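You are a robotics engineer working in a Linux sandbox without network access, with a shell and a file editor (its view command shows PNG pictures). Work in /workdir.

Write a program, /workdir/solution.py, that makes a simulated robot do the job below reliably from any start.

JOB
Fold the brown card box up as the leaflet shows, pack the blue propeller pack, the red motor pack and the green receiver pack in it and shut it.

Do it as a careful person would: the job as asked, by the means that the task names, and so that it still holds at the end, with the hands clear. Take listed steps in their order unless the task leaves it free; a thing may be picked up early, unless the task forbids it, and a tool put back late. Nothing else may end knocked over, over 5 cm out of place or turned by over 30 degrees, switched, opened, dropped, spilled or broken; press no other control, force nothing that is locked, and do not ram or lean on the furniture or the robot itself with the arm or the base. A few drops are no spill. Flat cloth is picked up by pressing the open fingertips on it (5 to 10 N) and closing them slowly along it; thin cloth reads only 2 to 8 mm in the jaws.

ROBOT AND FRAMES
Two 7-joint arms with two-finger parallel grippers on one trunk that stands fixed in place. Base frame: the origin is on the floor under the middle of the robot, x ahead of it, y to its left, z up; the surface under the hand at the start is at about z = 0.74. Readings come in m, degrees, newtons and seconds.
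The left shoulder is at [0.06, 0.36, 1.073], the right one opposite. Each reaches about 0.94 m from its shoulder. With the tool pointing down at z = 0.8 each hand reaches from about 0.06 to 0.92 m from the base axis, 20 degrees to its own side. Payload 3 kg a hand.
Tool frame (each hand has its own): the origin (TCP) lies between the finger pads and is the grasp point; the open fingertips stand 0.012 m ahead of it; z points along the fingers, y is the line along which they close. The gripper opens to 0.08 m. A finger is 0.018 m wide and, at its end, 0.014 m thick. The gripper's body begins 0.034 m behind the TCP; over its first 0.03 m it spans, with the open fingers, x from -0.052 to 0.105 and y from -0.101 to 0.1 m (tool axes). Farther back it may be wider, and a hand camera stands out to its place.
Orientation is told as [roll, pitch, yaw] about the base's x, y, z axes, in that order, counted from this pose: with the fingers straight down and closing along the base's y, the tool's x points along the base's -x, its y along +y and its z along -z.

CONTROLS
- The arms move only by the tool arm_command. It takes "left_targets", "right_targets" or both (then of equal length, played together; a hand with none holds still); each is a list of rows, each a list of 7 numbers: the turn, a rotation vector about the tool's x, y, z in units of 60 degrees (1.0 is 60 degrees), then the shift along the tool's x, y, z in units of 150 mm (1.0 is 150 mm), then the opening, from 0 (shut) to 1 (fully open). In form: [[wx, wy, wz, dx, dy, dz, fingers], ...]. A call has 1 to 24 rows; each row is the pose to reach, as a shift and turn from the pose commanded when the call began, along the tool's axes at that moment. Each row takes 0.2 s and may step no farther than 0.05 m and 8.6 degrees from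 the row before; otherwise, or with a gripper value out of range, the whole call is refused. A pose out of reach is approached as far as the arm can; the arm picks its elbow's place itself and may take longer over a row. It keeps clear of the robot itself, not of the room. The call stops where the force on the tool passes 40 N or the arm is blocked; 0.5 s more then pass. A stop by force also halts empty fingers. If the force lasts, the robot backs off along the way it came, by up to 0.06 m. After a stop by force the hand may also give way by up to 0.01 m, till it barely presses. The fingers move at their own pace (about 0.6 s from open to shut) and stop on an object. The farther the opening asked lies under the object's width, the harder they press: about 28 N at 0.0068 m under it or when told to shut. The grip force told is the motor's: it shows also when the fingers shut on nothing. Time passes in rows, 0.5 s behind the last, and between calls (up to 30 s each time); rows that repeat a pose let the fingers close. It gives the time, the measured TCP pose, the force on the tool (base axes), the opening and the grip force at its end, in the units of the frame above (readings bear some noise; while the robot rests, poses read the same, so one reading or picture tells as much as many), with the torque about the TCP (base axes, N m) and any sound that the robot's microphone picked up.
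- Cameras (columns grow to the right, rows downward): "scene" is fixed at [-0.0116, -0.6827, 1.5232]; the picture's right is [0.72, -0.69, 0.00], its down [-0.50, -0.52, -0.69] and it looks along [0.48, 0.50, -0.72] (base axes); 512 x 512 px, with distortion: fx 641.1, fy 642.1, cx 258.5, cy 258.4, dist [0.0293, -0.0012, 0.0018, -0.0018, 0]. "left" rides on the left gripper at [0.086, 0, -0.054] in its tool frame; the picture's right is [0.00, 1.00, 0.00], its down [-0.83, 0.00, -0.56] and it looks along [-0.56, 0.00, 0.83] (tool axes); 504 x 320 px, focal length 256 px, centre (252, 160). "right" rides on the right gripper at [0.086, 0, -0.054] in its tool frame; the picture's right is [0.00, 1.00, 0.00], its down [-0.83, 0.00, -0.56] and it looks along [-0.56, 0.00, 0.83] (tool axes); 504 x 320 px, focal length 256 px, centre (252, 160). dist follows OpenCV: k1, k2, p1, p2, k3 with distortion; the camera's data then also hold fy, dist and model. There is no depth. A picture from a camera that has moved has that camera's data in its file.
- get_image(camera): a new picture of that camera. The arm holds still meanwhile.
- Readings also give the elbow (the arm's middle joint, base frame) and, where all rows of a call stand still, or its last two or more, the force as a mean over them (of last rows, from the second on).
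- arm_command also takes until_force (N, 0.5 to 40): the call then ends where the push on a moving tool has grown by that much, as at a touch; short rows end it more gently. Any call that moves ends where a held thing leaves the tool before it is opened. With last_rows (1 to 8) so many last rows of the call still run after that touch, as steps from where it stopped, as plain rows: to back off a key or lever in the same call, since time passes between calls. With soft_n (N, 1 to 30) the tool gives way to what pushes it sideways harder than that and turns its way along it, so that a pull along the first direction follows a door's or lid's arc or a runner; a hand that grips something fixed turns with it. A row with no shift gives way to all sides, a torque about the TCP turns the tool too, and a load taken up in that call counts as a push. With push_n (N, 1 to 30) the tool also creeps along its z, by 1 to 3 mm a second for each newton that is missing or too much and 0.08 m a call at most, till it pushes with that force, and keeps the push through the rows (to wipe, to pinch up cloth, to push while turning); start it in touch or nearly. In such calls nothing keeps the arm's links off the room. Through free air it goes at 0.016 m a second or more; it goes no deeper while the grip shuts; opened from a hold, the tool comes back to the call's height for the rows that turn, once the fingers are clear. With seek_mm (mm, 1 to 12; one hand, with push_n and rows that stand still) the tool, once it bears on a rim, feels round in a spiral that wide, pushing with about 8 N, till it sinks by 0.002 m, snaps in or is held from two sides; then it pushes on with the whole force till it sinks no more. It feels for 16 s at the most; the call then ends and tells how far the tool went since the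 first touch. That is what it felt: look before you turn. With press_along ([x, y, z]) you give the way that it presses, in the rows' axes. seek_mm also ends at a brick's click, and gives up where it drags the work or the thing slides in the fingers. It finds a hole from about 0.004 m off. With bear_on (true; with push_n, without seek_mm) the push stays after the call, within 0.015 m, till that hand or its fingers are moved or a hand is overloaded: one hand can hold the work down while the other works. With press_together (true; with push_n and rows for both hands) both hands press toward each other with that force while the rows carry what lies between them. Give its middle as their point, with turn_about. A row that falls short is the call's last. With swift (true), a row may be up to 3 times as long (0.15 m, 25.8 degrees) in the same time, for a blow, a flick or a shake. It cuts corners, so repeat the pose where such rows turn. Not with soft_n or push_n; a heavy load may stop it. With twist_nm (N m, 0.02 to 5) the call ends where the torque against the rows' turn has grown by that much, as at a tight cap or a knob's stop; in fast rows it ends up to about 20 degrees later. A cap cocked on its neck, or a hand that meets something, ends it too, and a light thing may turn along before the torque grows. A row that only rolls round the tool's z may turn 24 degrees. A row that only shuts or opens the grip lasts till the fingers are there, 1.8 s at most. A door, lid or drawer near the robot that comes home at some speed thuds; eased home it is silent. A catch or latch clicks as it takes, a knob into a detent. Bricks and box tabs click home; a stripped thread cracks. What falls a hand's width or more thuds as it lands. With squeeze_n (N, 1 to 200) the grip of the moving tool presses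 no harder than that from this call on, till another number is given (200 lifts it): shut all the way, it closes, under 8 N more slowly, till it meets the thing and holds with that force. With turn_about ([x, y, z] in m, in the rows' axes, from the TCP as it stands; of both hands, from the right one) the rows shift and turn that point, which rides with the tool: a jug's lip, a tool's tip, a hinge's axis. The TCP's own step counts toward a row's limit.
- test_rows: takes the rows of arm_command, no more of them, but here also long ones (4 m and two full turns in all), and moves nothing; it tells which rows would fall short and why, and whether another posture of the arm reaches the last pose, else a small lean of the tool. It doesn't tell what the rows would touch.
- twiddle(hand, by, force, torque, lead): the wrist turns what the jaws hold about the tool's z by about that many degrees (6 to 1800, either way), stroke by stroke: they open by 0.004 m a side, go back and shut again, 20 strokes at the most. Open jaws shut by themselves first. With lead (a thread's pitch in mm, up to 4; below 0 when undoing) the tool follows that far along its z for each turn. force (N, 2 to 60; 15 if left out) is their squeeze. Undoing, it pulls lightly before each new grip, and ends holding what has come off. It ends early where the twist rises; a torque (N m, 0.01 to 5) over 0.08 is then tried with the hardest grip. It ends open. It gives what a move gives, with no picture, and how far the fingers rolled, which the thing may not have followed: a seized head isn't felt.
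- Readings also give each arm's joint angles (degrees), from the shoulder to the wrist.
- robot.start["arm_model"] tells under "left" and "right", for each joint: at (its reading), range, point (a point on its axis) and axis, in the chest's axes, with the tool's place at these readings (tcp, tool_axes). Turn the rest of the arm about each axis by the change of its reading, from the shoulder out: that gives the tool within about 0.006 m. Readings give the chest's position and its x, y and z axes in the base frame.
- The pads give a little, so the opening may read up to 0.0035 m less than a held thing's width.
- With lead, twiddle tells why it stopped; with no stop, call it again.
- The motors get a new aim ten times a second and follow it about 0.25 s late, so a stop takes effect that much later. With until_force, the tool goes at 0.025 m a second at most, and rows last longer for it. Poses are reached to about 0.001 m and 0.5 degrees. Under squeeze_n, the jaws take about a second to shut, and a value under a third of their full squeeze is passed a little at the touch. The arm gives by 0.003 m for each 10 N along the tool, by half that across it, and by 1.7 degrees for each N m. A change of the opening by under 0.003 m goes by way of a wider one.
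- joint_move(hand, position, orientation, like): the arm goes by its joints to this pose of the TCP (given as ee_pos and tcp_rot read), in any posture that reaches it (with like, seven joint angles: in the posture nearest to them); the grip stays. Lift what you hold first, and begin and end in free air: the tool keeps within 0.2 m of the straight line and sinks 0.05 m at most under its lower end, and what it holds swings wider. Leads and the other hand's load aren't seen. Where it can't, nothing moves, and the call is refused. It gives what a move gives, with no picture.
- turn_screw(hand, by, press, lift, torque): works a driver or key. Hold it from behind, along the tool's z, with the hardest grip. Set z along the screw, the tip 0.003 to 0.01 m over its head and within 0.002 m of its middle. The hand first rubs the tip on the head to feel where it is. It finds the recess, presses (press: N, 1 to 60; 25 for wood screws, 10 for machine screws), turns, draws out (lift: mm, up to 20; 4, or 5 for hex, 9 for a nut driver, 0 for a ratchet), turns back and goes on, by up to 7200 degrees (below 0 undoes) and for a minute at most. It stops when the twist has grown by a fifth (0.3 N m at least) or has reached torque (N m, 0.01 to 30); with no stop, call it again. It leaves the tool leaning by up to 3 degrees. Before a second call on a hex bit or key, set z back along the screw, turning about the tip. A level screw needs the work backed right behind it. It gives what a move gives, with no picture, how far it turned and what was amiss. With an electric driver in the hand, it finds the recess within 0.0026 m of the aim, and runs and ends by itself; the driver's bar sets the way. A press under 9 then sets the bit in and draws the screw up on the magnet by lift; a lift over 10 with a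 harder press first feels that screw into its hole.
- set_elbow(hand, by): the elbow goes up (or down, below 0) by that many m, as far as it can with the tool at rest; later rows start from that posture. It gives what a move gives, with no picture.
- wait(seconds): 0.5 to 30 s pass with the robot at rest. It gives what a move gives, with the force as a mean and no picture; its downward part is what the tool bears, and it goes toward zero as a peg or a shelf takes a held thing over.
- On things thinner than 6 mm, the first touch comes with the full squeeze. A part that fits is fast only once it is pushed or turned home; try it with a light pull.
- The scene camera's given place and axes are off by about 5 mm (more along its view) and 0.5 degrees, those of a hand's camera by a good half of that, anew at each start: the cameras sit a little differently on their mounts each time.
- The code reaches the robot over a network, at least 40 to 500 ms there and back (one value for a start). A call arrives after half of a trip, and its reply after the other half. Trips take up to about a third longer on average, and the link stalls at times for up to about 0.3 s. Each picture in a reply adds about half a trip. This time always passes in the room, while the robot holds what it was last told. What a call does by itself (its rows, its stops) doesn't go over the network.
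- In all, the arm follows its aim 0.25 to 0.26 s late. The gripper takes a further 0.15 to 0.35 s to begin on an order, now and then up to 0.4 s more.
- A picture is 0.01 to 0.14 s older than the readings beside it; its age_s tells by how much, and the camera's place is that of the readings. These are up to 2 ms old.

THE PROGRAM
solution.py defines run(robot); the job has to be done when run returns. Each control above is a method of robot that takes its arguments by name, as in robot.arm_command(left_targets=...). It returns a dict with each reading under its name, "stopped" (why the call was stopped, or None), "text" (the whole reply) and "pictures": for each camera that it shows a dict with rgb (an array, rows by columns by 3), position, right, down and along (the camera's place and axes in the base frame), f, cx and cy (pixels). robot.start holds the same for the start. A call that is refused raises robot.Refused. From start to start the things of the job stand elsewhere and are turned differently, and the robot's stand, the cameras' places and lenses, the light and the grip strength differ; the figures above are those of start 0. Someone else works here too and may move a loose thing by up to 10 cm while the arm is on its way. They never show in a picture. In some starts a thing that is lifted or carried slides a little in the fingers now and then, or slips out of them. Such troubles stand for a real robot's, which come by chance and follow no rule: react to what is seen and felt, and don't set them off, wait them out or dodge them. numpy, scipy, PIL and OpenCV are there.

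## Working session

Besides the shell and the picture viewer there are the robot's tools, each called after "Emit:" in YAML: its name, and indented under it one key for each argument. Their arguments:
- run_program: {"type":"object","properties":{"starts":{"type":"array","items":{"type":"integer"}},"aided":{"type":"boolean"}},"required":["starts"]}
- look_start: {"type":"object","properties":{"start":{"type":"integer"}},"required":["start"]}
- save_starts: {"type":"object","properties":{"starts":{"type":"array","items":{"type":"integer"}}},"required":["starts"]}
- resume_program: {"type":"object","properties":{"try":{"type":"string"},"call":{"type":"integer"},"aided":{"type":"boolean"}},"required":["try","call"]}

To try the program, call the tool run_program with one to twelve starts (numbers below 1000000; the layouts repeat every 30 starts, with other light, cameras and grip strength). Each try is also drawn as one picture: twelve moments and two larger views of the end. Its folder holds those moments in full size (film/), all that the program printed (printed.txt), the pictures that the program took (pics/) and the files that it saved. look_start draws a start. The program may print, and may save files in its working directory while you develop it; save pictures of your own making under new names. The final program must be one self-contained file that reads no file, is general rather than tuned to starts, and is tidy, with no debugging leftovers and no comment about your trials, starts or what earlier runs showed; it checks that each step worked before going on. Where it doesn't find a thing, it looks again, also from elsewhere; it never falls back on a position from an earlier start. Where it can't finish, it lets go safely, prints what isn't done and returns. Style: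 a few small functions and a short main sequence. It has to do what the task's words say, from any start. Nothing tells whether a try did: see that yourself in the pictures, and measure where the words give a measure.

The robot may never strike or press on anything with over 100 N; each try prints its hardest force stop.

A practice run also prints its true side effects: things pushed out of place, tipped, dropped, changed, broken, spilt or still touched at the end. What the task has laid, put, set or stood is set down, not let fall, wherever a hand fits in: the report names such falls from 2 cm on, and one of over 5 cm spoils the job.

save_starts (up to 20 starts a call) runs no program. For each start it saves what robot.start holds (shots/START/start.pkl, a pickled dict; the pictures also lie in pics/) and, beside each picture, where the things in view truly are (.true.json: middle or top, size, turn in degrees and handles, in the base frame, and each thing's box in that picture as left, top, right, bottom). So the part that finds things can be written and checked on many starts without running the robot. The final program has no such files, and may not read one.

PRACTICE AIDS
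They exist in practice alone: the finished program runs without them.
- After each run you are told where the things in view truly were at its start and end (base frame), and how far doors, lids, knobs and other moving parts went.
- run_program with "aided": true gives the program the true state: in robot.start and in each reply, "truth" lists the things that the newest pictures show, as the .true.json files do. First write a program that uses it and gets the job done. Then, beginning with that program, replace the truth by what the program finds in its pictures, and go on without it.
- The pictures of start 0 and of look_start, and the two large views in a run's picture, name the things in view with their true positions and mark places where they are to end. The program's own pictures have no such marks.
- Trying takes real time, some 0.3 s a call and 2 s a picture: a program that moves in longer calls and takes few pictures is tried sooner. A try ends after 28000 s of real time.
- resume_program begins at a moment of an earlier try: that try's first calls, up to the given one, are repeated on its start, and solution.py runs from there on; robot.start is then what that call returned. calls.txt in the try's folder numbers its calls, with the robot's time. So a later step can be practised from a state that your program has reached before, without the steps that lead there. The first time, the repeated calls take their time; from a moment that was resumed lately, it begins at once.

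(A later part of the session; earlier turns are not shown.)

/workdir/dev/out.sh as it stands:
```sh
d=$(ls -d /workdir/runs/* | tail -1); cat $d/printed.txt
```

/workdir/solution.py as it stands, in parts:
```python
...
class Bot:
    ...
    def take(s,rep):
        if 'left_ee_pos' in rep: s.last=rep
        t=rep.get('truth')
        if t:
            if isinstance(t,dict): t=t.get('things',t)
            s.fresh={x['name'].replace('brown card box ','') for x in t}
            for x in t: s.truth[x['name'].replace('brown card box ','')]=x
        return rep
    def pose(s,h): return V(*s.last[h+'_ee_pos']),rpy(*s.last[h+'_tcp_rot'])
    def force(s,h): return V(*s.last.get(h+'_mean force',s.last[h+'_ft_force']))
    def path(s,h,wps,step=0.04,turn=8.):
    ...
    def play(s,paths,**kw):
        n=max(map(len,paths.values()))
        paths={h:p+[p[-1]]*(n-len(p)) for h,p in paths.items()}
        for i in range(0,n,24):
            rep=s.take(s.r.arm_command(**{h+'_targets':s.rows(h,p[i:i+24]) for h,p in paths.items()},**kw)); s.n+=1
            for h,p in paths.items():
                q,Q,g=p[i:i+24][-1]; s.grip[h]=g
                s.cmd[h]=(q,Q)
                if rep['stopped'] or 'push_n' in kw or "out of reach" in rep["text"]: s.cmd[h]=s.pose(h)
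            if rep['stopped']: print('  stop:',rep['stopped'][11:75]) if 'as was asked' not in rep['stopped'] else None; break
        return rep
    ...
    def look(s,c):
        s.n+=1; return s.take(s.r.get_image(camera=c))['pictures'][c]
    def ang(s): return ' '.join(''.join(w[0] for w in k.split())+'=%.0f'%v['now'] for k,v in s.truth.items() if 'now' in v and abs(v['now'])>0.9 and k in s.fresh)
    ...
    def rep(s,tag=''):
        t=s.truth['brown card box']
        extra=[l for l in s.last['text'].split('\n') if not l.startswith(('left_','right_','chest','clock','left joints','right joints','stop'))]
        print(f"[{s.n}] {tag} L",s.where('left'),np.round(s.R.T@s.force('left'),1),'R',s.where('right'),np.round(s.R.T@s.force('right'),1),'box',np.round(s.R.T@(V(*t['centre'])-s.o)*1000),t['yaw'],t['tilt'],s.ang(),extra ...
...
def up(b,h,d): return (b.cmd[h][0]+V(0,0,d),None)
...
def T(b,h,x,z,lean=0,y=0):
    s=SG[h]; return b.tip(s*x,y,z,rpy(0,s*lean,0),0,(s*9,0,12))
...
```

Emit:
resume_program:
  try: "runs/026_start0"
  call: 98
  aided: true

```text
start 0: the program ran to its end; ended at 277 s after 66 calls; force stops 0; side effects: none; picture: runs/042_start0/film.png
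truly, at the start (base frame, m): brown card box middle [0.48, -0.162, 0.741], turned -178.0 degrees; blue propeller pack middle [0.34, 0.184, 0.749], turned -122.0 degrees; brown card box inside top [0.48, -0.164, 0.743], turned -178.0 degrees; red motor pack middle [0.422, 0.145, 0.75], turned 77.0 degrees; green receiver pack middle [0.606, 0.153, 0.748], turned 20.0 degrees; box leaflet middle [0.699, -0.17, 0.873], turned -90.0 degrees; brown card box left side middle [0.577, -0.159, 0.741], turned to -0.0 degrees (shut 90.0, open 0.0); brown card box left back ear middle [0.581, -0.27, 0.741], turned to 0.0 degrees (shut 90.0, open 0.0); brown card box back wall middle [0.484, -0.274, 0.741], turned to -0.0 degrees (shut 90.0, open 0.0); brown card box left front ear middle [0.573, -0.046, 0.741], turned to -0.0 degrees (shut 90.0, open 0.0); brown card box inner wall middle [0.473, 0.007, 0.741], turned to 0.0 degrees (shut 90.0, open 0.0); brown card box front wall middle [0.476, -0.05, 0.741], turned to -0.0 degrees (shut 90.0, open 0.0); brown card box right side middle [0.383, -0.166, 0.741], turned to -0.0 degrees (shut 90.0, open 0.0); brown card box wall top middle [0.475, -0.021, 0.741], turned to -0.0 degrees (shut 90.0, open 0.0); brown card box right back ear middle [0.387, -0.277, 0.741], turned to 0.0 degrees (shut 90.0, open 0.0); brown card box left lid wing middle [0.575, -0.382, 0.741], turned to 0.0 degrees (shut 90.0, open 0.0)
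truly, at the end (base frame, m): brown card box middle [0.458, -0.31, 0.742], turned 180.0 degrees; blue propeller pack middle [0.34, 0.184, 0.749], turned -122.0 degrees; brown card box inside top [0.458, -0.312, 0.743], turned 180.0 degrees; red motor pack middle [0.422, 0.145, 0.75], turned 77.0 degrees; green receiver pack middle [0.606, 0.153, 0.748], turned 20.0 degrees; brown card box inner wall middle [0.459, -0.158, 0.791], turned to 13.2 degrees (shut 90.0, open 0.0); brown card box left front ear middle [0.512, -0.217, 0.774], turned to 70.2 degrees (shut 90.0, open 0.0); brown card box wall top middle [0.459, -0.177, 0.77], turned to 3.4 degrees (shut 90.0, open 0.0); brown card box right front ear middle [0.407, -0.217, 0.774], turned to 70.3 degrees (shut 90.0, open 0.0); brown card box front wall middle [0.459, -0.202, 0.755], turned to 31.7 degrees (shut 90.0, open 0.0); brown card box left side middle [0.538, -0.31, 0.766], turned to 72.0 degrees (shut 90.0, open 0.0); brown card box right side middle [0.38, -0.31, 0.766], turned to 73.9 degrees (shut 90.0, open 0.0); brown card box right back ear middle [0.405, -0.402, 0.774], turned to 71.8 degrees (shut 90.0, open 0.0); brown card box left back ear middle [0.512, -0.405, 0.774], turned to 65.7 degrees (shut 90.0, open 0.0); brown card box back wall middle [0.458, -0.422, 0.742], turned to -0.1 degrees (shut 90.0, open 0.0); box leaflet middle [0.699, -0.17, 0.873], turned -90.0 degrees
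truly, parts that move: brown card box left side turns from 90 (shut) to 0 (open) degrees: -0 at the start, -0 to 80.7 on the way, 72 at the end; brown card box left back ear turns from 90 (shut) to 0 (open) degrees: 0 at the start, 0 to 70.2 on the way, 65.7 at the end; brown card box back wall turns from 90 (shut) to 0 (open) degrees: -0 at the start, -0.1 to 0.2 on the way, -0.1 at the end; brown card box left front ear turns from 90 (shut) to 0 (open) degrees: -0 at the start, -0 to 112.4 on the way, 70.2 at the end; brown card box inner wall turns from 90 (shut) to 0 (open) degrees: 0 at the start, 0 to 38.7 on the way, 13.2 at the end; brown card box front wall turns from 90 (shut) to 0 (open) degrees: -0 at the start, -0.1 to 97.6 on the way, 31.7 at the end; brown card box right side turns from 90 (shut) to 0 (open) degrees: -0 at the start, -0 to 88.6 on the way, 73.9 at the end; brown card box wall top turns from 90 (shut) to 0 (open) degrees: -0 at the start, -0 to 17.7 on the way, 3.4 at the end
 [-0.4 71.6 30.5] [ 0.  -0.   0.3] R [ -0.4 -96.5  44.4] [0.1 0.3 0. ] box [  -5. -143.    2.] -180.0 0 rbe=72 iw=16 wt=5 fw=35 rfe=70 lfe=70 rs=74 lbe=66 ls=72 
[47] in (64, 89, 28) 0.025 L [-0.3 75.4 28.2] [-0.2  0.4  0.3] R [ -0.4 -96.6  44.4] [-0.3 -0.3 -0.1] box [  -5. -143.    2.] -180.0 0 rbe=72 iw=15 wt=5 fw=34 rfe=70 lfe=70 rs=74 lbe=66 ls=72 
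[48] in (71, 89, 28) 0.0179 L [-0.1 79.1 28.2] [-0.1  0.3  0.3] R [ -0.4 -96.6  44.4] [-0.1  0.1 -0.1] box [  -5. -143.    2.] -180.0 0 rbe=72 iw=15 wt=4 fw=34 rfe=70 lfe=70 rs=74 lbe=66 ls=72 
[49] in (77.5, 88.5, 28) 0.011 L [-0.4 82.7 28.1] [ 0.1  0.4 -0.2] R [ -0.4 -96.6  44.4] [0.1 0.  0.1] box [  -5. -143.    2.] -180.0 0 rbe=72 iw=15 wt=4 fw=34 rfe=70 lfe=70 rs=74 lbe=66 ls=72 
[50] slide L [-1.1 82.2 13.9] [-0.   0.1  0.3] R [ -0.2 -96.3  44.3] [-0.1 -0.3  0.1] box [  -5. -143.    2.] -180.0 0 rbe=72 iw=14 wt=4 fw=24 rfe=70 lfe=70 rs=74 lbe=66 ls=72 
[51] seat 12 L [ 0.4 82.  12.2] [-0.   0.3  0.5] R [ -0.2 -96.4  44.4] [-0.1  0.3  0.2] box [  -5. -144.    2.] 180.0 0 rbe=72 iw=14 wt=4 fw=24 rfe=70 lfe=70 rs=74 lbe=66 ls=72 
[52] seat 10 L [ 0.  82.2  9.7] [-0.1 -0.3  0.3] R [ -0.3 -96.4  44.3] [-0.3  0.2 -0.1] box [  -5. -144.    2.] 180.0 0 rbe=72 iw=14 wt=4 fw=22 rfe=70 lfe=70 rs=74 lbe=66 ls=72 
[53] seat 8 L [ 0.3 82.5  8.7] [0.2 0.5 0.7] R [ -0.3 -96.4  44.3] [-0.1 -0.3 -0.1] box [  -5. -144.    2.] 180.0 0 rbe=72 iw=14 wt=4 fw=22 rfe=70 lfe=70 rs=74 lbe=66 ls=72 
[54] seat 6 L [-0.1 82.3  6.9] [0.1 0.1 0.6] R [ -0.3 -96.4  44.3] [-0.3 -0.3  0. ] box [  -5. -144.    2.] 180.0 0 rbe=72 iw=14 wt=4 fw=20 rfe=70 lfe=70 rs=74 lbe=66 ls=72 
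[55] seat 4 L [ 0.9 83.   3.9] [ 0.  -0.   0.2] R [ -0.3 -96.4  44.3] [-0.  -0.2 -0.2] box [  -5. -144.    2.] 180.0 0 rbe=72 iw=13 wt=4 fw=19 rfe=70 lfe=70 rs=74 lbe=66 ls=72 
[56] seat 2 L [ 0.  82.3  2.1] [0.2 0.2 0.5] R [ -0.3 -96.4  44.4] [-0.  -0.2  0.2] box [  -5. -144.    2.] 180.0 0 rbe=72 iw=13 wt=3 fw=18 rfe=70 lfe=70 rs=74 lbe=66 ls=72 
[58] open L [ 0.1 82.3  2.2] [ 0.1 -0.1  0.1] R [ -0.3 -96.4  44.3] [ 0.1  0.2 -0.2] box [  -5. -144.    2.] 180.0 0 rbe=72 iw=13 wt=3 fw=18 rfe=70 lfe=70 rs=74 lbe=66 ls=72 
[60] up L [  1.1  84.1 120.7] [-0.3 -0.9 -0.3] R [ -0.2 -96.3  44.3] [0.1 0.5 0.8] box [  -5. -144.    2.] 180.0 0 rbe=72 iw=13 wt=3 fw=32 rfe=70 lfe=70 rs=74 lbe=66 ls=72 
[64] end L [  1.   83.8 120.5] [ 0.1 -0.2  0.8] R [  0.4 -96.3 143.9] [-1.   0.1 -0.3] box [  -5. -144.    2.] 180.0 0 rbe=72 iw=13 wt=3 fw=32 rfe=70 lfe=70 rs=74 lbe=66 ls=72
```

```bash
cd /workdir; dev/out.sh | cut -c1-250 | head -34
```

```text
[3] start L [ -0.4 228.5 111.3] [-0.1  0.2 -0.3] R [   0.9 -181.2   97. ] [-0.5  0.1  0.4] box [ 0. -0.  2.] -179.0 0 rbe=72 rfe=71 lfe=70 lbe=70 
[3] resync L [ -0.2 228.4 111.2] [ 0.9 -0.4  0.6] R [  -0.3 -170.3  110.2] [-0.7  0.2  0. ] box [ 0. -0.  2.] -179.0 0 rbe=72 rfe=71 lfe=70 lbe=70 
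   err [-0.292  -0.3594  0.2   ] 172.8 None
[3] resync L [  0.1 215.1 100. ] [ 0.8 -0.3 -0.6] R [  -0.2 -170.4  110.1] [ 0.5 -0.  -0.6] box [ 0. -0.  2.] -179.0 0 rbe=72 rfe=71 lfe=70 lbe=70 
   err [0.0811 0.0751 0.    ] 175.9 None
[6] down L [ -0.2 214.9 100.2] [ 0.   0.4 -0.6] R [ -0.1 -41.6   3.2] [-3.1  1.2  9.6] box [ 0. -0.  1.] -179.0 0 rbe=72 rfe=71 lfe=70 rs=71 lbe=70 ls=63 
[7] bear L [ -0.4 215.  100.3] [ 0.2 -0.   0.3] R [ -0.1 -41.6   3.1] [-4.4 -2.4 21.7] box [ 0. -0.  1.] -179.0 0 rbe=72 rfe=71 lfe=70 rs=71 lbe=70 ls=63 
[11] table L [ -0.3 208.1   2.2] [ 0.  -0.1 -0.1] R [  0.  -41.5   3. ] [-4.  -2.1 21.3] box [0. 1. 1.] -178.0 0 rbe=72 rfe=71 lfe=70 rs=71 lbe=70 ls=63 
[12] lean L [ -0.4 205.8   1.6] [-0.   0.1 -0.2] R [  0.1 -41.5   3. ] [-4.1 -2.8 21.5] box [0. 1. 1.] -178.0 0 rbe=72 rfe=70 lfe=70 rs=71 lbe=70 ls=63 
[13] lean L [ -0.8 204.8   0.7] [ 0.1  0.2 -0.2] R [  0.1 -41.4   3. ] [-3.8 -2.1 21.2] box [0. 1. 1.] -178.0 0 rbe=72 rfe=70 lfe=70 rs=71 lbe=70 ls=63 
[14] lean L [ -1.  203.3   0.8] [-0.  -0.1 -0. ] R [  0.1 -41.4   3. ] [-3.7 -1.9 21.5] box [0. 1. 1.] -178.0 0 rbe=72 rfe=70 lfe=70 rs=71 lbe=70 ls=63 
[15] lean L [ -0.3 202.4   0.9] [-1.2  5.1  0.3] R [  0.2 -41.4   3. ] [-3.7 -2.5 21.4] box [0. 1. 1.] -178.0 0 rbe=72 rfe=70 lfe=70 rs=71 lbe=70 ls=63 
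[16] lean L [ -0.2 202.4   0.9] [-1.3  4.8  0.5] R [  0.2 -41.4   3. ] [-3.6 -2.6 21. ] box [0. 1. 1.] -178.0 0 rbe=72 rfe=70 lfe=70 rs=71 lbe=70 ls=63 
[17] lean L [ -0.2 202.3   1.2] [-0.6  6.2  0.2] R [  0.2 -41.5   3. ] [-3.6 -3.  20.9] box [0. 1. 1.] -178.0 0 rbe=72 rfe=70 lfe=70 rs=71 lbe=70 ls=63 
[18] polar (49.4, 15.0) L [ -0.4 201.2  14.2] [1.4 7.5 0.8] R [  0.2 -41.5   3. ] [-3.6 -2.4 21.5] box [0. 1. 1.] -178.0 0 rbe=72 iw=4 wt=4 fw=4 rfe=70 lfe=70 rs=71 lbe=70 ls=63 
[19] polar (49.0, 30.0) L [  0.1 195.9  26.6] [-0.8 10.8  2.8] R [  0.4 -41.9   3. ] [-3.  -3.6 20.9] box [ 0. -0.  1.] -179.0 0 rbe=72 iw=14 wt=14 rfe=70 lfe=70 rs=71 lbe=70 ls=63 
[20] polar (48.5, 42.0) L [  0.4 189.2  36.2] [-1.5  9.8  4.7] R [  0.7 -42.    3.4] [-2.9 -3.8 21. ] box [ 0. -0.  1.] -179.0 0 rbe=72 iw=24 wt=18 rfe=70 lfe=70 rs=71 lbe=70 ls=63 
[21] polar (48.0, 54.0) L [  0.4 180.8  43.4] [-1.   8.8  7.6] R [  0.7 -42.    3.4] [-2.5 -3.8 20.9] box [ 0. -0.  1.] -179.0 0 rbe=72 iw=39 wt=17 rfe=70 lfe=70 rs=71 lbe=70 ls=63 
[22] regrip L [ -0.4 198.3  10.8] [-0.9  7.7  2.6] R [  0.7 -42.    3.4] [-2.4 -4.1 21. ] box [ 1. -0.  1.] -179.0 0 rbe=72 iw=18 wt=5 rfe=70 lfe=70 rs=71 lbe=70 ls=63 
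[23] up L [ -0.3 185.1  31.4] [-0.1  3.9  1.8] R [  0.8 -42.    3.4] [-2.6 -3.6 21.1] box [ 1. -0.  1.] -179.0 0 rbe=72 iw=34 wt=14 fw=1 rfe=70 lfe=70 rs=71 lbe=70 ls=63 
[24] up L [ -0.3 170.4  50.8] [-0.8  2.1  0.1] R [  0.8 -42.    3.4] [-2.8 -3.3 20.8] box [ 1. -0.  1.] -179.0 0 rbe=72 iw=35 wt=16 fw=14 rfe=70 lfe=70 rs=71 lbe=70 ls=63 
[25] up L [ -0.2 151.3  67.4] [-0.1  1.5 -0.2] R [  0.9 -41.9   3.4] [-2.6 -3.6 21. ] box [ 1. -0.  1.] -179.0 0 rbe=72 iw=32 wt=15 fw=32 rfe=70 lfe=70 rs=71 lbe=70 ls=63 
[26] up L [ -0.9 101.1  84.7] [0.2 1.5 0.7] R [  0.9 -41.9   3.4] [-2.3 -3.4 20.9] box [ 1. -0.  1.] -179.0 0 rbe=72 iw=28 wt=13 fw=71 rfe=82 lfe=80 rs=71 lbe=70 ls=63 
[27] up L [-0.5 57.2 74. ] [1.  2.2 1.6] R [  1.  -41.9   3.4] [-2.4 -3.4 20.6] box [ 1. -0.  1.] -179.0 0 rbe=72 iw=33 wt=16 fw=98 rfe=115 lfe=112 rs=70 lbe=70 ls=66 
[28] released L [ -0.2 183.6  80.7] [-0.   0.1 -0.2] R [  1.  -41.8   3.4] [-2.7 -2.9 20.7] box [ 1. -0.  1.] -179.0 0 rbe=72 iw=17 wt=6 fw=48 rfe=71 lfe=70 rs=70 lbe=70 ls=66 
[33] ears 61 L [ -0.3 185.3  79.8] [-0.1  0.1  0. ] R [  0.6 -95.8  60.7] [-0.4 -0.5  1.3] box [-0. -1.  1.] -178.0 0 rbe=72 iw=17 wt=6 fw=48 rfe=71 lfe=70 rs=70 lbe=70 ls=66 
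[34] ears 58 L [ -0.2 176.   84.4] [-0.  -0.1  0.2] R [  1.3 -96.3  59.2] [-0.8 -0.6  2.6] box [-0. -2.  2.] -178.0 0 rbe=72 iw=17 wt=6 fw=53 rfe=73 lfe=72 rs=70 lbe=69 ls=68 
[35] ears 54.5 L [ -0.7 165.   87.5] [ 0.1 -0.1  0.2] R [  0.8 -96.2  56.3] [ 0.6 -1.2  5. ] box [-0. -2.  1.] -178.0 0 rbe=72 iw=19 wt=7 fw=58 rfe=79 lfe=78 rs=75 lbe=69 ls=74 
[36] ears 50.5 L [  0.5 154.2  89.6] [-0.   0.2 -0.1] R [  0.8 -96.3  52.6] [-0.8 -1.4  6.1] box [-0. -2.  2.] -178.0 0 rbe=72 iw=19 wt=7 fw=64 rfe=83 lfe=83 rs=79 lbe=69 ls=79 
[37] ears 47.5 L [ -0.5 142.9  90.6] [0.4 0.4 0.3] R [  0.6 -96.5  50.2] [-0.8 -1.6  6.3] box [-0. -3.  1.] -178.0 0 rbe=71 iw=19 wt=7 fw=71 rfe=86 lfe=85 rs=82 lbe=68 ls=81 
[38] ears 44 L [  0.  130.   90.3] [-0.   0.5  0.2] R [ -0.5 -96.5  44.4] [-0.2 -0.4  1.2] box [-3. -7.  1.] 180.0 0 rbe=74 iw=20 wt=8 fw=77 rfe=89 lfe=85 rs=89 lbe=66 ls=74 
[39] roll [62 89] 0.0601 L [ -0.4 105.5  88.2] [0.1 0.3 0.4] R [ -0.4 -96.5  44.3] [-0.2  0.2  0. ] box [ -5. -58.   2.] 180.0 0 rbe=72 iw=18 wt=7 fw=60 rfe=80 lfe=79 rs=75 lbe=66 ls=73 
[40] roll [40 83] 0.0601 L [ 0.2 83.8 83.1] [ 0.2  0.2 -0.4] R [ -0.4 -96.6  44.4] [-0.1 -0.  -0.4] box [ -5. -82.   1.] 180.0 0 rbe=72 iw=19 wt=7 fw=59 rfe=79 lfe=78 rs=74 lbe=66 ls=72 
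[41] roll [26 68] 0.0601 L [-0.4 69.9 68.2] [ 0.1  0.  -0.2] R [ -0.4 -96.6  44.3] [-0.5  0.  -0.1] box [  -5. -124.    1.] -180.0 0 rbe=72 iw=18 wt=6 fw=43 rfe=71 lfe=70 rs=74 lbe=66 ls=72 
```

```bash
cd /workdir; mkdir -p src; cat > src/motion.py <<'EOF'
"""Fold a card mailer box, pack three packs in it and shut it.

Lengths are in mm and angles in degrees.  The box's own frame has its origin on the table under the
middle of the base, x across the box (away from the robot), y toward the front wall and z up.
"""
from collections import namedtuple

import cv2
import numpy as np
from scipy.spatial.transform import Rotation

HANDS = ("left", "right")
DOWN = np.diag([-1.0, 1.0, -1.0])
TABLE = 740.0
Pose = namedtuple("Pose", "place axes gap")


class Trouble(Exception):
    """A step did not come out as it should."""


def vec(*values):
    return np.array(values, float)


def turn(axis, angle):
    return Rotation.from_euler(axis, angle, degrees=True).as_matrix()


def polar(radius, angle):
    return radius * vec(np.cos(np.radians(angle)), np.sin(np.radians(angle)))


# ---------------------------------------------------------------- arms

class Arms:
    """Moves the hands through poses given in the base frame."""

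    def __init__(self, robot):
        self.robot, self.reading = robot, robot.start
        self.aim = {hand: self.pose(hand) for hand in HANDS}

    def pose(self, hand):
        r = self.reading
        return Pose(1000 * vec(*r[hand + "_ee_pos"]), turn("xyz", r[hand + "_tcp_rot"]) @ DOWN,
                    float(np.clip(1000 * r[hand + "_gripper_width"], 0, 80)))

    def force(self, hand):
        return vec(*self.reading.get(hand + "_mean force", self.reading[hand + "_ft_force"]))

    def look(self, camera):
        return self.robot.get_image(camera=camera)["pictures"][camera]

    def between(self, hand, poses, step):
        last, path = self.aim[hand], []
        for pose in poses:
            spin = Rotation.from_matrix(last.axes.T @ pose.axes).as_rotvec()
            count = max(1, np.linalg.norm(pose.place - last.place) / step, np.degrees(np.linalg.norm(spin)) / 8)
            for part in np.linspace(0, 1, int(np.ceil(count - 1e-6)) + 1)[1:]:
                path.append(Pose(last.place + part * (pose.place - last.place),
                                 last.axes @ Rotation.from_rotvec(part * spin).as_matrix(), pose.gap))
            last = pose
        return path

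    def row(self, hand, pose):
        start = self.aim[hand]
        spin = np.degrees(Rotation.from_matrix(start.axes.T @ pose.axes).as_rotvec())
        return [*(spin / 60).tolist(), *(start.axes.T @ (pose.place - start.place) / 150).tolist(), pose.gap / 80]

    def move(self, step=40, rest=0, **paths_and_limits):
        """Plays left=[poses] and right=[poses], `step` mm a row, and tells why it was stopped, if it was."""
        limits = {k: v for k, v in paths_and_limits.items() if k not in HANDS}
        paths = {h: self.between(h, p, step) for h, p in paths_and_limits.items() if h in HANDS}
        count = max(map(len, paths.values())) + rest
        paths = {h: p + [p[-1]] * (count - len(p)) for h, p in paths.items()}
        for first in range(0, count, 24):
            rows = {h + "_targets": [self.row(h, pose) for pose in p[first:first + 24]] for h, p in paths.items()}
            self.reading = self.robot.arm_command(**rows, **limits)
            self.aim.update({h: p[first:first + 24][-1] for h, p in paths.items()})
            why = self.reading["stopped"] or ("out of reach" if "out of reach" in self.reading["text"] else None)
            if why:
                self.aim = {h: self.pose(h)._replace(gap=self.aim[h].gap) for h in HANDS}
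                return why
        return None

    def go(self, hand, *poses, **options):
        why = self.move(**{hand: poses}, **options)
        if why:
            raise Trouble(f"the {hand} hand was stopped: {why}")

    def shifted(self, hand, shift=(0, 0, 0), gap=None):
        aim = self.aim[hand]
        return Pose(aim.place + shift, aim.axes, aim.gap if gap is None else gap)


class Frame:
    """A place and a turn on the table, in which poses of the fingertips are told."""

    def __init__(self, x, y, yaw, z=TABLE):
        self.origin, self.yaw, self.axes = vec(x, y, z), yaw, turn("z", yaw)

    def point(self, x, y, z=0.0):
        return self.origin + self.axes @ (x, y, z)

    def local(self, point):
        return self.axes.T @ (point - self.origin)

    def sub(self, x, y, yaw=0):
        return Frame(*self.point(x, y)[:2], self.yaw + yaw, self.origin[2])

    def tip(self, x, y, z, yaw=0, gap=0, lean=(0, 0), at=(0, 0)):
        """The pose that puts the point `at` of the fingertips' plane there; the wrist leans toward +x, +y."""
        axes = self.axes @ turn("y", lean[0]) @ turn("x", -lean[1]) @ turn("z", yaw) @ DOWN
        return Pose(self.point(x, y, z) - axes @ (*at, 12), axes, gap)

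EOF
cat > src/fold.py <<'EOF'
# ---------------------------------------------------------------- folding

CARD, WALL, SIDE_X, WALL_Y, EAR_Y = 3.0, 51.0, 71.5, 86.5, 83.3
INNER_Y, INNER, LID_Y, WING_X, WING, FLAP_Y, FLAP = 144.4, 49.6, 137.5, 67.2, 43.3, 300.4, 42.6
ACROSS = {"left": -90, "right": 90}
FINGER, CLEAR = 46.0, 110.0


def rise(arms, hand, height=CLEAR):
    climb = TABLE + height + 12 - arms.aim[hand].place[2]
    if climb > 0:
        arms.go(hand, arms.shifted(hand, (0, 0, climb)))


def hold(arms, box, hand, y, z=CARD, gap=80, force=25):
    """Presses the box down, with the open fingertips at height z."""
    at = lambda height: box.tip(0, y, height, ACROSS[hand], gap)
    rise(arms, hand)
    arms.go(hand, at(CLEAR), at(z + 30))
    arms.go(hand, at(z + 4), step=12)
    arms.go(hand, at(z - 2), step=0.8)
    arms.go(hand, at(z - 0.3 * force), step=1.5, rest=2)


def hold_sides(arms, box, hand, y):
    hold(arms, box, hand, y, CARD / 2 + WALL - FINGER, gap=60, force=20)


def feel_edge(arms, hand, hinge, finger, length):
    """Leans a finger on the free edge of a flat panel and tells where its hinge then is."""
    height = finger(0, 0).place[2] + 1.2
    arms.go(hand, finger(length + 6, CLEAR), finger(length + 6, 25))
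    arms.go(hand, finger(length + 6, 5), step=8)
    arms.go(hand, finger(length + 5, 1.5), step=1, rest=2)
    outward, push = hinge.axes[:, 0], 0
    for _ in range(14):
        low = height - arms.pose(hand).place[2]
        lift = 0.6 * low if low > 0 else 0.4 * min(0, low + 0.3)
        arms.go(hand, arms.shifted(hand, (0, 0, lift) - np.clip((7 - push) / 4, 0.5, 2) * outward), step=1.1, rest=2)
        push = arms.force(hand) @ outward
        if push > 6:
            return (arms.pose(hand).place - finger(length, 0).place) @ outward
        if (arms.aim[hand].place - finger(length, 0).place) @ outward < -10:
            break
    raise Trouble("the edge of a panel was not felt")


def crack(arms, hand, hinge, length, angle, shorten):
    """Lifts a panel by the edge that the finger leans on, pressing it toward its hinge all the way."""
    parts = np.linspace(0, 1, 19)[1:]
    arc = [polar(length - shorten * part ** 2, angle * part) - (length, 0) for part in parts]
    poses = [arms.shifted(hand, hinge.axes @ (out, 0, up)) for out, up in arc]
    for i in range(0, 18, 6):
        arms.go(hand, *poses[i:i + 6], rest=2)


def crease(arms, hinge, yaw, length, angle):
    """Folds a flat panel over to `angle` with the pad of the right hand's outer finger, and lets it spring back."""
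    outer = np.sign(np.sin(np.radians(-yaw)))

    def finger(out, z, gap=80, lean=3):
        return hinge.tip(out, 0, z + 0.24 * lean, yaw, gap, (lean, 0), (0, outer * gap / 2))

    def on_face(radius, tilt):
        return finger(*polar(radius, tilt) + polar(CARD / 2, tilt - 90) + (0, CARD / 2), 50, 0)

    rise(arms, "right")
    hinge = hinge.sub(feel_edge(arms, "right", hinge, finger, length), 0)
    crack(arms, "right", hinge, length, 50, 0.8)
    low = length * 0.41 - 9
    arms.go("right", finger(*polar(length + 1, 30)), finger(length + 2, low + 7), finger(length + 2, low), step=8, rest=2)
    arms.go("right", *[finger(*polar(length - 0.5, tilt) - (0, 9)) for tilt in (24, 33, 42, 51, 60)], step=4, rest=2)
    arms.go("right", *[finger(*polar(length, tilt) - (-1, 11), gap, 0) for tilt, gap in ((70, 70), (80, 60), (90, 50))],
            step=4, rest=2)
    arms.go("right", *[on_face(0.74 * length, tilt) for tilt in np.linspace(96, angle, 10)], step=6, rest=2)
    arms.go("right", *[on_face(0.78 * length, tilt) for tilt in np.linspace(angle, 0.6 * angle - 20, 6)], step=12)
    rise(arms, "right")


def fold_sides(arms, box):
    hold(arms, box, "left", 177)
    for side in (1, -1):
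        crease(arms, box.sub(side * SIDE_X, 60, 90 - 90 * side), 90 * side, WALL, 155)


def fold_ear(arms, box, hand, side, end):
    """Sweeps one ear round with the shut fingers until it nearly lies against its side wall."""
    def behind(angle, z=35):
        along, facing = polar(1, 90 + angle), polar(1, angle)
        x, y = (SIDE_X, EAR_Y) + 40 * along + (CARD / 2 + np.abs(facing) @ (14, 9)) * facing
        return box.tip(side * x, end * y, z, ACROSS[hand])

    rise(arms, hand, 85)
    arms.go(hand, behind(-22, 85))
    arms.go(hand, behind(-22), step=20)
    arms.go(hand, *[behind(angle) for angle in np.linspace(-8, 166, 20)], rest=2)
    arms.go(hand, *[behind(angle) for angle in np.linspace(150, 75, 6)], behind(75, 85))


def fold_ears(arms, box):
    for holder, hand, end in (("left", "right", -1), ("right", "left", 1)):
        rise(arms, hand)
        arms.go(hand, box.tip(0, end * 170, CLEAR, ACROSS[hand]))
        hold_sides(arms, box, holder, -end * 60)
        for side in (1, -1):
            fold_ear(arms, box, hand, side, end)


EOF
cat > src/debug.py <<'EOF'

# ================= practice layer
import sys
np.set_printoptions(precision=1,suppress=True,linewidth=220)
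class Spy:
    def __init__(s,robot):
        s.r=robot; s.Refused=robot.Refused; s.start=robot.start; s.truth={}; s.n=0; s.box=None; s.last=robot.start; s.quiet=False; s.take(robot.start)
    def take(s,rep):
        if 'left_ee_pos' in rep: s.last=rep
        t=rep.get('truth')
        if t:
            if isinstance(t,dict): t=t.get('things',t)
            s.fresh={x['name'].replace('brown card box ','') for x in t}
            for x in t: s.truth[x['name'].replace('brown card box ','')]=x
        return rep
    def __getattr__(s,name):
        f=getattr(s.r,name)
        def call(**kw):
            rep=s.take(f(**kw)); s.n+=1
            if not s.quiet: s.show(name,kw,rep)
            return rep
        return call
    def ang(s): return ' '.join(''.join(w[0] for w in k.split())+'=%.0f'%v['now'] for k,v in s.truth.items() if 'now' in v and abs(v['now'])>0.9 and k in s.fresh and 'switch' not in k) if s.truth else ''
    def show(s,name,kw,rep):
        fr=sys._getframe(2)
        while fr.f_code.co_name in('move','go','look','rise'): fr=fr.f_back
        B=s.box or Frame(0,0,0); r=s.last; o=f"[{s.n}] {fr.f_code.co_name}:{fr.f_lineno}"
        if name=='get_image': print(o,'look',kw['camera'],s.ang()); return
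        for h in HANDS:
            R=turn('xyz',r[h+'_tcp_rot'])@DOWN; p=1000*vec(*r[h+'_ee_pos'])+12*R[:,2]; f=B.axes.T@vec(*r.get(h+'_mean force',r[h+'_ft_force']))
            if h+'_targets' in kw or kw.get('hand')==h: o+=f" {h[0].upper()}{B.local(p)} g{1000*r[h+'_gripper_width']:.0f} F{f}"
            elif np.linalg.norm(f)>2.5: o+=f" {h[0]}F{np.round(f)}"
        if 'brown card box' in s.truth:
            t=s.truth['brown card box']; o+=f" box{np.round(B.local(1000*vec(*t['centre'])))} {(t['yaw']-B.yaw)%360-180:.0f} t{t['tilt']}"
        extra=[l for l in rep['text'].split('\n') if not l.startswith(('left_','right_','chest','clock','left joints','right joints'))]
        print(o,s.ang(),[e[:150] for e in extra if e] or '')
    def frame(s):
        t=s.truth['brown card box']; a=t['yaw']+180
        M={'brown card box':(0,0),'left side':(71.5,0),'right side':(-71.5,0),'front wall':(0,86.6),'back wall':(0,-86.6)}
        if abs(s.truth.get('back wall',{'now':9})['now'])<3: M['lid']=(0,-137.5)
        if abs(s.truth.get('front wall',{'now':9})['now'])<3: M['wall top']=(0,137.5)
        k=[n for n in M if n in s.fresh]
        A=np.array([complex(*M[n]) for n in k]); B=1000*np.array([complex(*s.truth[n].get('pivot',s.truth[n]['centre'])[:2]) for n in k])
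        if len(k)>=4: a=np.degrees(np.angle(np.sum((B-B.mean())*np.conj(A-A.mean()))))
        c=B.mean()-A.mean()*np.exp(1j*np.radians(a))
        s.box=Frame(c.real,c.imag,(a+180)%360-180); print('frame',s.box.origin,round(s.box.yaw,1)); return s.box
def true_box(arms,*cams):
    for c in cams: arms.look(c)
    return arms.robot.frame()
def drag(arms,box,hand,y,to,yaw):
    hold(arms,box,hand,y,force=16)
    p=arms.aim[hand]; goal=Frame(*to,yaw); 
    arms.go(hand,Pose(goal.origin+goal.axes@box.local(p.place),goal.axes@box.axes.T@p.axes,80),step=5,rest=2)
    rise(arms,hand,150)
def place(arms,gapx=178):
    spy=arms.robot; box=spy.frame(); foot=1000*spy.truth['box leaflet']['centre'][0]-96.5
    for k in range(3):
        if abs(foot-gapx-box.origin[0])<4 and abs(box.yaw)<2: break
        drag(arms,box,'right',-30,(foot-gapx,box.origin[1]),0); box=true_box(arms,'right')
    return box
EOF
cat > src/t1.py <<'EOF'
def run(robot):
    arms=Arms(Spy(robot))
    box=place(arms)
    arms.go('right',box.tip(0,-60,150,90,80)); arms.look('right')
    fold_sides(arms,box)
    arms.look('right'); arms.look('scene')
    rise(arms,'left'); box=true_box(arms,'left')
    fold_ears(arms,box)
    arms.look('left'); arms.look('scene')
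EOF
cat > mk.sh <<'EOF'
#!/bin/bash
cd /workdir/src; cat motion.py fold.py debug.py "$@" > ../solution.py; python3 -m py_compile ../solution.py && echo built
EOF
chmod +x mk.sh; ./mk.sh t1.py
```

```text
built
```

Emit:
run_program:
  starts: [0]
  aided: true

```text
start 0: the program crashed; ended at 71 s after 43 calls; force stops 0; side effects: spares box inner is still touched; spares box left side is still touched; picture: runs/043_start0/film.png
truly, at the start (base frame, m): brown card box middle [0.48, -0.162, 0.741], turned -178.0 degrees; blue propeller pack middle [0.34, 0.184, 0.749], turned -122.0 degrees; brown card box inside top [0.48, -0.164, 0.743], turned -178.0 degrees; red motor pack middle [0.422, 0.145, 0.75], turned 77.0 degrees; green receiver pack middle [0.606, 0.153, 0.748], turned 20.0 degrees; box leaflet middle [0.699, -0.17, 0.873], turned -90.0 degrees; brown card box left side middle [0.577, -0.159, 0.741], turned to -0.0 degrees (shut 90.0, open 0.0); brown card box left back ear middle [0.581, -0.27, 0.741], turned to 0.0 degrees (shut 90.0, open 0.0); brown card box back wall middle [0.484, -0.274, 0.741], turned to -0.0 degrees (shut 90.0, open 0.0); brown card box left front ear middle [0.573, -0.046, 0.741], turned to -0.0 degrees (shut 90.0, open 0.0); brown card box inner wall middle [0.473, 0.007, 0.741], turned to 0.0 degrees (shut 90.0, open 0.0); brown card box front wall middle [0.476, -0.05, 0.741], turned to -0.0 degrees (shut 90.0, open 0.0); brown card box right side middle [0.383, -0.166, 0.741], turned to -0.0 degrees (shut 90.0, open 0.0); brown card box wall top middle [0.475, -0.021, 0.741], turned to -0.0 degrees (shut 90.0, open 0.0); brown card box right back ear middle [0.387, -0.277, 0.741],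 turned to 0.0 degrees (shut 90.0, open 0.0); brown card box left lid wing middle [0.575, -0.382, 0.741], turned to 0.0 degrees (shut 90.0, open 0.0)
truly, at the end (base frame, m): brown card box middle [0.43, -0.16, 0.742], turned -179.0 degrees; brown card box inside top [0.43, -0.162, 0.743], turned -179.0 degrees; red motor pack middle [0.422, 0.145, 0.75], turned 77.0 degrees; green receiver pack middle [0.606, 0.153, 0.748], turned 20.0 degrees; brown card box inner wall middle [0.428, 0.01, 0.741], turned to 0.1 degrees (shut 90.0, open 0.0); brown card box wall top middle [0.428, -0.019, 0.741], turned to -0.1 degrees (shut 90.0, open 0.0); brown card box left front ear middle [0.526, -0.046, 0.742], turned to 0.1 degrees (shut 90.0, open 0.0); brown card box front wall middle [0.429, -0.048, 0.741], turned to -0.0 degrees (shut 90.0, open 0.0); brown card box left side middle [0.527, -0.159, 0.741], turned to -0.1 degrees (shut 90.0, open 0.0); brown card box right front ear middle [0.332, -0.049, 0.742], turned to 0.0 degrees (shut 90.0, open 0.0); brown card box left back ear middle [0.528, -0.27, 0.742], turned to 0.1 degrees (shut 90.0, open 0.0); brown card box right side middle [0.333, -0.161, 0.742], turned to 0.1 degrees (shut 90.0, open 0.0); brown card box back wall middle [0.431, -0.272, 0.742], turned to -0.0 degrees (shut 90.0, open 0.0); box leaflet middle [0.699, -0.17, 0.873], turned -90.0 degrees; brown card box right back ear middle [0.334, -0.273, 0.742], turned to 0.1 degrees (shut 90.0, open 0.0); brown card box left lid wing middle [0.52, -0.381, 0.742], turned to 0.0 degrees (shut 90.0, open 0.0)
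truly, parts that move: brown card box left side turns from 90 (shut) to 0 (open) degrees: -0 at the start, -0.1 to 0.2 on the way, -0.1 at the end; brown card box left back ear turns from 90 (shut) to 0 (open) degrees: 0 at the start, 0 to 0.1 on the way, 0.1 at the end; brown card box back wall turns from 90 (shut) to 0 (open) degrees: -0 at the start, -0 to 0.1 on the way, -0 at the end; brown card box left front ear turns from 90 (shut) to 0 (open) degrees: -0 at the start, -0 to 0.1 on the way, 0.1 at the end; brown card box inner wall turns from 90 (shut) to 0 (open) degrees: 0 at the start, 0 to 0.1 on the way, 0.1 at the end; brown card box front wall turns from 90 (shut) to 0 (open) degrees: -0 at the start, -0 to -0 on the way, -0 at the end; brown card box right side turns from 90 (shut) to 0 (open) degrees: -0 at the start, -0 to 0.1 on the way, 0.1 at the end; brown card box wall top turns from 90 (shut) to 0 (open) degrees: -0 at the start, -0.1 to -0 on the way, -0.1 at the end
 21.4] box[-0. -0.  1.] 0 t0  
[28] feel_edge:147 lF[-6.  5. 21.] R[88.7 60.3 30.5] g80 F[0.  0.6 0.1] box[-0. -0.  2.] 0 t0  
[29] feel_edge:148 lF[-5.  6. 22.] R[87.7 59.8  8.3] g80 F[-0.6 -0.2 -0.4] box[-0. -0.  2.] 0 t0  
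[30] feel_edge:149 lF[-5.  5. 21.] R[87.6 59.7  4.6] g80 F[-0.   0.1  0.3] box[-0. -0.  2.] 0 t0  
[31] feel_edge:154 lF[-5.  5. 21.] R[86.  59.7  4.5] g80 F[ 0.2 -0.  -0.2] box[-0. -0.  2.] 0 t0  
[32] feel_edge:154 lF[-5.  5. 21.] R[84.  59.9  4.2] g80 F[ 0.3 -0.1  0.1] box[-0. -0.  2.] 0 t0  
[33] feel_edge:154 lF[-5.  5. 21.] R[82.5 60.3  4.6] g80 F[ 1.3 -0.2  0.1] box[-0. -0.  2.] 0 t0  
[34] feel_edge:154 lF[-5.  5. 21.] R[80.5 59.8  5. ] g80 F[ 1.  -0.4  2. ] box[-0. -0.  2.] 0 t0  
[35] feel_edge:154 lF[-4.  5. 21.] R[79.2 59.9  4.9] g80 F[ 1.1 -0.5  2.4] box[-0. -0.  2.] 0 t0  
[36] feel_edge:154 lF[-5.  5. 20.] R[78.2 59.9  5.1] g80 F[ 1.8 -0.5  2.3] box[-0. -0.  2.] 0 t0  
[37] feel_edge:154 lF[-5.  5. 21.] R[77.7 60.2  5.1] g80 F[ 3.  -0.4  3.8] box[-0. -0.  2.] 0 t0  
[38] feel_edge:154 lF[-4.  5. 21.] R[76.8 59.9  5.2] g80 F[3.6 0.1 3.9] box[-0. -0.  2.] 0 t0  
[39] feel_edge:154 lF[-5.  5. 21.] R[75.9 60.2  5.1] g80 F[ 3.9 -0.5  5.1] box[-0. -0.  2.] 0 t0  
[40] feel_edge:154 lF[-5.  5. 21.] R[75.8 60.2  5.1] g80 F[ 4.5 -0.6  5.2] box[-0. -0.  2.] 0 t0  
[41] feel_edge:154 lF[-5.  5. 21.] R[75.5 60.2  5.1] g80 F[ 4.6 -1.   5.4] box[-0. -0.  2.] 0 t0  
[42] feel_edge:154 lF[-4.  5. 20.] R[75.  60.2  5. ] g80 F[ 4.5 -0.8  5.5] box[-0. -0.  2.] 0 t0  
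[43] feel_edge:154 lF[-4.  5. 20.] R[75.  60.3  4.6] g80 F[ 5.  -0.8  7.5] box[-0. -0.  2.] 0 t0  
Traceback (most recent call last):
  File "solution.py", line 288, in run
    fold_sides(arms,box)
    ~~~~~~~~~~^^^^^^^^^^
  File "solution.py", line 198, in fold_sides
    crease(arms, box.sub(side * SIDE_X, 60, 90 - 90 * side), 90 * side, WALL, 155)
    ~~~~~~^^^^^^^^^^^^^^^^^^^^^^^^^^^^^^^^^^^^^^^^^^^^^^^^^^^^^^^^^^^^^^^^^^^^^^^^
  File "solution.py", line 183, in crease
    hinge = hinge.sub(feel_edge(arms, "right", hinge, finger, length), 0)
                      ~~~~~~~~~^^^^^^^^^^^^^^^^^^^^^^^^^^^^^^^^^^^^^^
  File "solution.py", line 160, in feel_edge
    raise Trouble("the edge of a panel was not felt")
<run_path>.Trouble: the edge of a panel was not felt
```

```bash
cd /workdir; dev/out.sh | cut -c1-220 | head -90
```

```text
frame [ 479.8 -162.4  740. ] 2.0
[1] hold:134 R[ -0.5 -30.6  31.3] g80 F[-0.5  0.6 -0.4] box[0. 0. 1.] 0 t0  
[2] hold:135 R[ -0.  -29.5   6.5] g80 F[-0.3  0.5 -0.7] box[0. 0. 1.] 0 t0  
[3] hold:136 R[ -0.1 -30.2   3.2] g80 F[-1.7  0.1  5.8] box[0. 0. 1.] 0 t0  
[4] hold:137 R[ -0.  -30.1   3.1] g80 F[-5.7 -0.  13.4] box[0. 0. 1.] 0 t0  
[5] drag:276 R[-53.1 -27.5   3.2] g80 F[ 4.8 -1.2 11.6] box[-30.   3.   1.] 0 t0  
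[6] drag:277 R[-55.1 -28.4 149.8] g80 F[-0.2  0.1  0. ] box[-30.   3.   2.] 0 t0  
[7] true_box:271 look right 
frame [ 450.  -160.4  740. ] 2.0
[8] hold:134 R[  1.7 -31.2  35.3] g80 F[-0.3 -0.4  0.7] box[0. 0. 2.] -0 t0  
[9] hold:135 R[  1.5 -30.9   6.8] g80 F[-0.3 -0.3  0.7] box[0. 0. 2.] -0 t0  
[10] hold:136 R[  0.1 -30.2   3.3] g80 F[-2.3  1.4  6. ] box[0. 0. 1.] -0 t0  
[11] hold:137 R[  0.1 -30.2   3.2] g80 F[-4.1 -2.  14. ] box[0. 0. 1.] -0 t0  
[12] drag:276 R[-23.6 -29.5   3.1] g80 F[ 5.  -0.7 13.8] box[-14.   1.   1.] -1 t0  
[13] drag:277 R[-26.4 -30.2 148.6] g80 F[ 1.1  0.1 -1.5] box[-15.   1.   2.] -1 t0  
[14] true_box:271 look right 
frame [ 434.7 -160.3  740. ] 1.4
[15] hold:134 R[ -1.  -30.7  33.9] g80 F[-0.1  0.9 -0.2] box[0. 0. 2.] -0 t0  
[16] hold:135 R[ -0.5 -30.3   7.8] g80 F[-0.2 -0.6 -0.3] box[0. 0. 2.] -0 t0  
[17] hold:136 R[  0.1 -30.3   3.1] g80 F[-1.7 -1.6  6.3] box[0. 0. 1.] -0 t0  
[18] hold:137 R[  0.1 -30.3   3.1] g80 F[-3.  -1.7 11.1] box[0. 0. 1.] -0 t0  
[19] drag:276 R[ -7.9 -30.    3.3] g80 F[ 4.1 -1.8 11.5] box[-4.  0.  1.] -0 t0  
[20] drag:277 R[-11.7 -29.4 147.7] g80 F[-0.9 -0.5  0.7] box[-5.  0.  2.] -0 t0  
[21] true_box:271 look right 
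frame [ 430.3 -159.7  740. ] 0.9
[22] run:287 R[ -0.5 -58.8 148.9] g80 F[-0.  -0.5 -0.4] box[-0. -0.  2.] 0 t0  
[23] run:287 look right 
[24] hold:134 L[ -0.7 176.   32.7] g80 F[ 0.2 -0.7  1. ] box[-0. -0.  2.] 0 t0  
[25] hold:135 L[  0.7 176.9   7.5] g80 F[-0.7 -1.2 -0.4] box[-0. -0.  2.] 0 t0  
[26] hold:136 L[  0.3 176.8   3.4] g80 F[-2.5  1.7  7.9] box[-0. -0.  1.] 0 t0  
[27] hold:137 L[  0.3 176.8   3.2] g80 F[-5.5  5.7 21.4] box[-0. -0.  1.] 0 t0  
[28] feel_edge:147 lF[-6.  5. 21.] R[88.7 60.3 30.5] g80 F[0.  0.6 0.1] box[-0. -0.  2.] 0 t0  
[29] feel_edge:148 lF[-5.  6. 22.] R[87.7 59.8  8.3] g80 F[-0.6 -0.2 -0.4] box[-0. -0.  2.] 0 t0  
[30] feel_edge:149 lF[-5.  5. 21.] R[87.6 59.7  4.6] g80 F[-0.   0.1  0.3] box[-0. -0.  2.] 0 t0  
[31] feel_edge:154 lF[-5.  5. 21.] R[86.  59.7  4.5] g80 F[ 0.2 -0.  -0.2] box[-0. -0.  2.] 0 t0  
[32] feel_edge:154 lF[-5.  5. 21.] R[84.  59.9  4.2] g80 F[ 0.3 -0.1  0.1] box[-0. -0.  2.] 0 t0  
[33] feel_edge:154 lF[-5.  5. 21.] R[82.5 60.3  4.6] g80 F[ 1.3 -0.2  0.1] box[-0. -0.  2.] 0 t0  
[34] feel_edge:154 lF[-5.  5. 21.] R[80.5 59.8  5. ] g80 F[ 1.  -0.4  2. ] box[-0. -0.  2.] 0 t0  
[35] feel_edge:154 lF[-4.  5. 21.] R[79.2 59.9  4.9] g80 F[ 1.1 -0.5  2.4] box[-0. -0.  2.] 0 t0  
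[36] feel_edge:154 lF[-5.  5. 20.] R[78.2 59.9  5.1] g80 F[ 1.8 -0.5  2.3] box[-0. -0.  2.] 0 t0  
[37] feel_edge:154 lF[-5.  5. 21.] R[77.7 60.2  5.1] g80 F[ 3.  -0.4  3.8] box[-0. -0.  2.] 0 t0  
[38] feel_edge:154 lF[-4.  5. 21.] R[76.8 59.9  5.2] g80 F[3.6 0.1 3.9] box[-0. -0.  2.] 0 t0  
[39] feel_edge:154 lF[-5.  5. 21.] R[75.9 60.2  5.1] g80 F[ 3.9 -0.5  5.1] box[-0. -0.  2.] 0 t0  
[40] feel_edge:154 lF[-5.  5. 21.] R[75.8 60.2  5.1] g80 F[ 4.5 -0.6  5.2] box[-0. -0.  2.] 0 t0  
[41] feel_edge:154 lF[-5.  5. 21.] R[75.5 60.2  5.1] g80 F[ 4.6 -1.   5.4] box[-0. -0.  2.] 0 t0  
[42] feel_edge:154 lF[-4.  5. 20.] R[75.  60.2  5. ] g80 F[ 4.5 -0.8  5.5] box[-0. -0.  2.] 0 t0  
[43] feel_edge:154 lF[-4.  5. 20.] R[75.  60.3  4.6] g80 F[ 5.  -0.8  7.5] box[-0. -0.  2.] 0 t0  
Traceback (most recent call last):
  File "solution.py", line 288, in run
    fold_sides(arms,box)
    ~~~~~~~~~~^^^^^^^^^^
  File "solution.py", line 198, in fold_sides
    crease(arms, box.sub(side * SIDE_X, 60, 90 - 90 * side), 90 * side, WALL, 155)
    ~~~~~~^^^^^^^^^^^^^^^^^^^^^^^^^^^^^^^^^^^^^^^^^^^^^^^^^^^^^^^^^^^^^^^^^^^^^^^^
  File "solution.py", line 183, in crease
    hinge = hinge.sub(feel_edge(arms, "right", hinge, finger, length), 0)
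                      ~~~~~~~~~^^^^^^^^^^^^^^^^^^^^^^^^^^^^^^^^^^^^^^
  File "solution.py", line 160, in feel_edge
    raise Trouble("the edge of a panel was not felt")
<run_path>.Trouble: the edge of a panel was not felt
```

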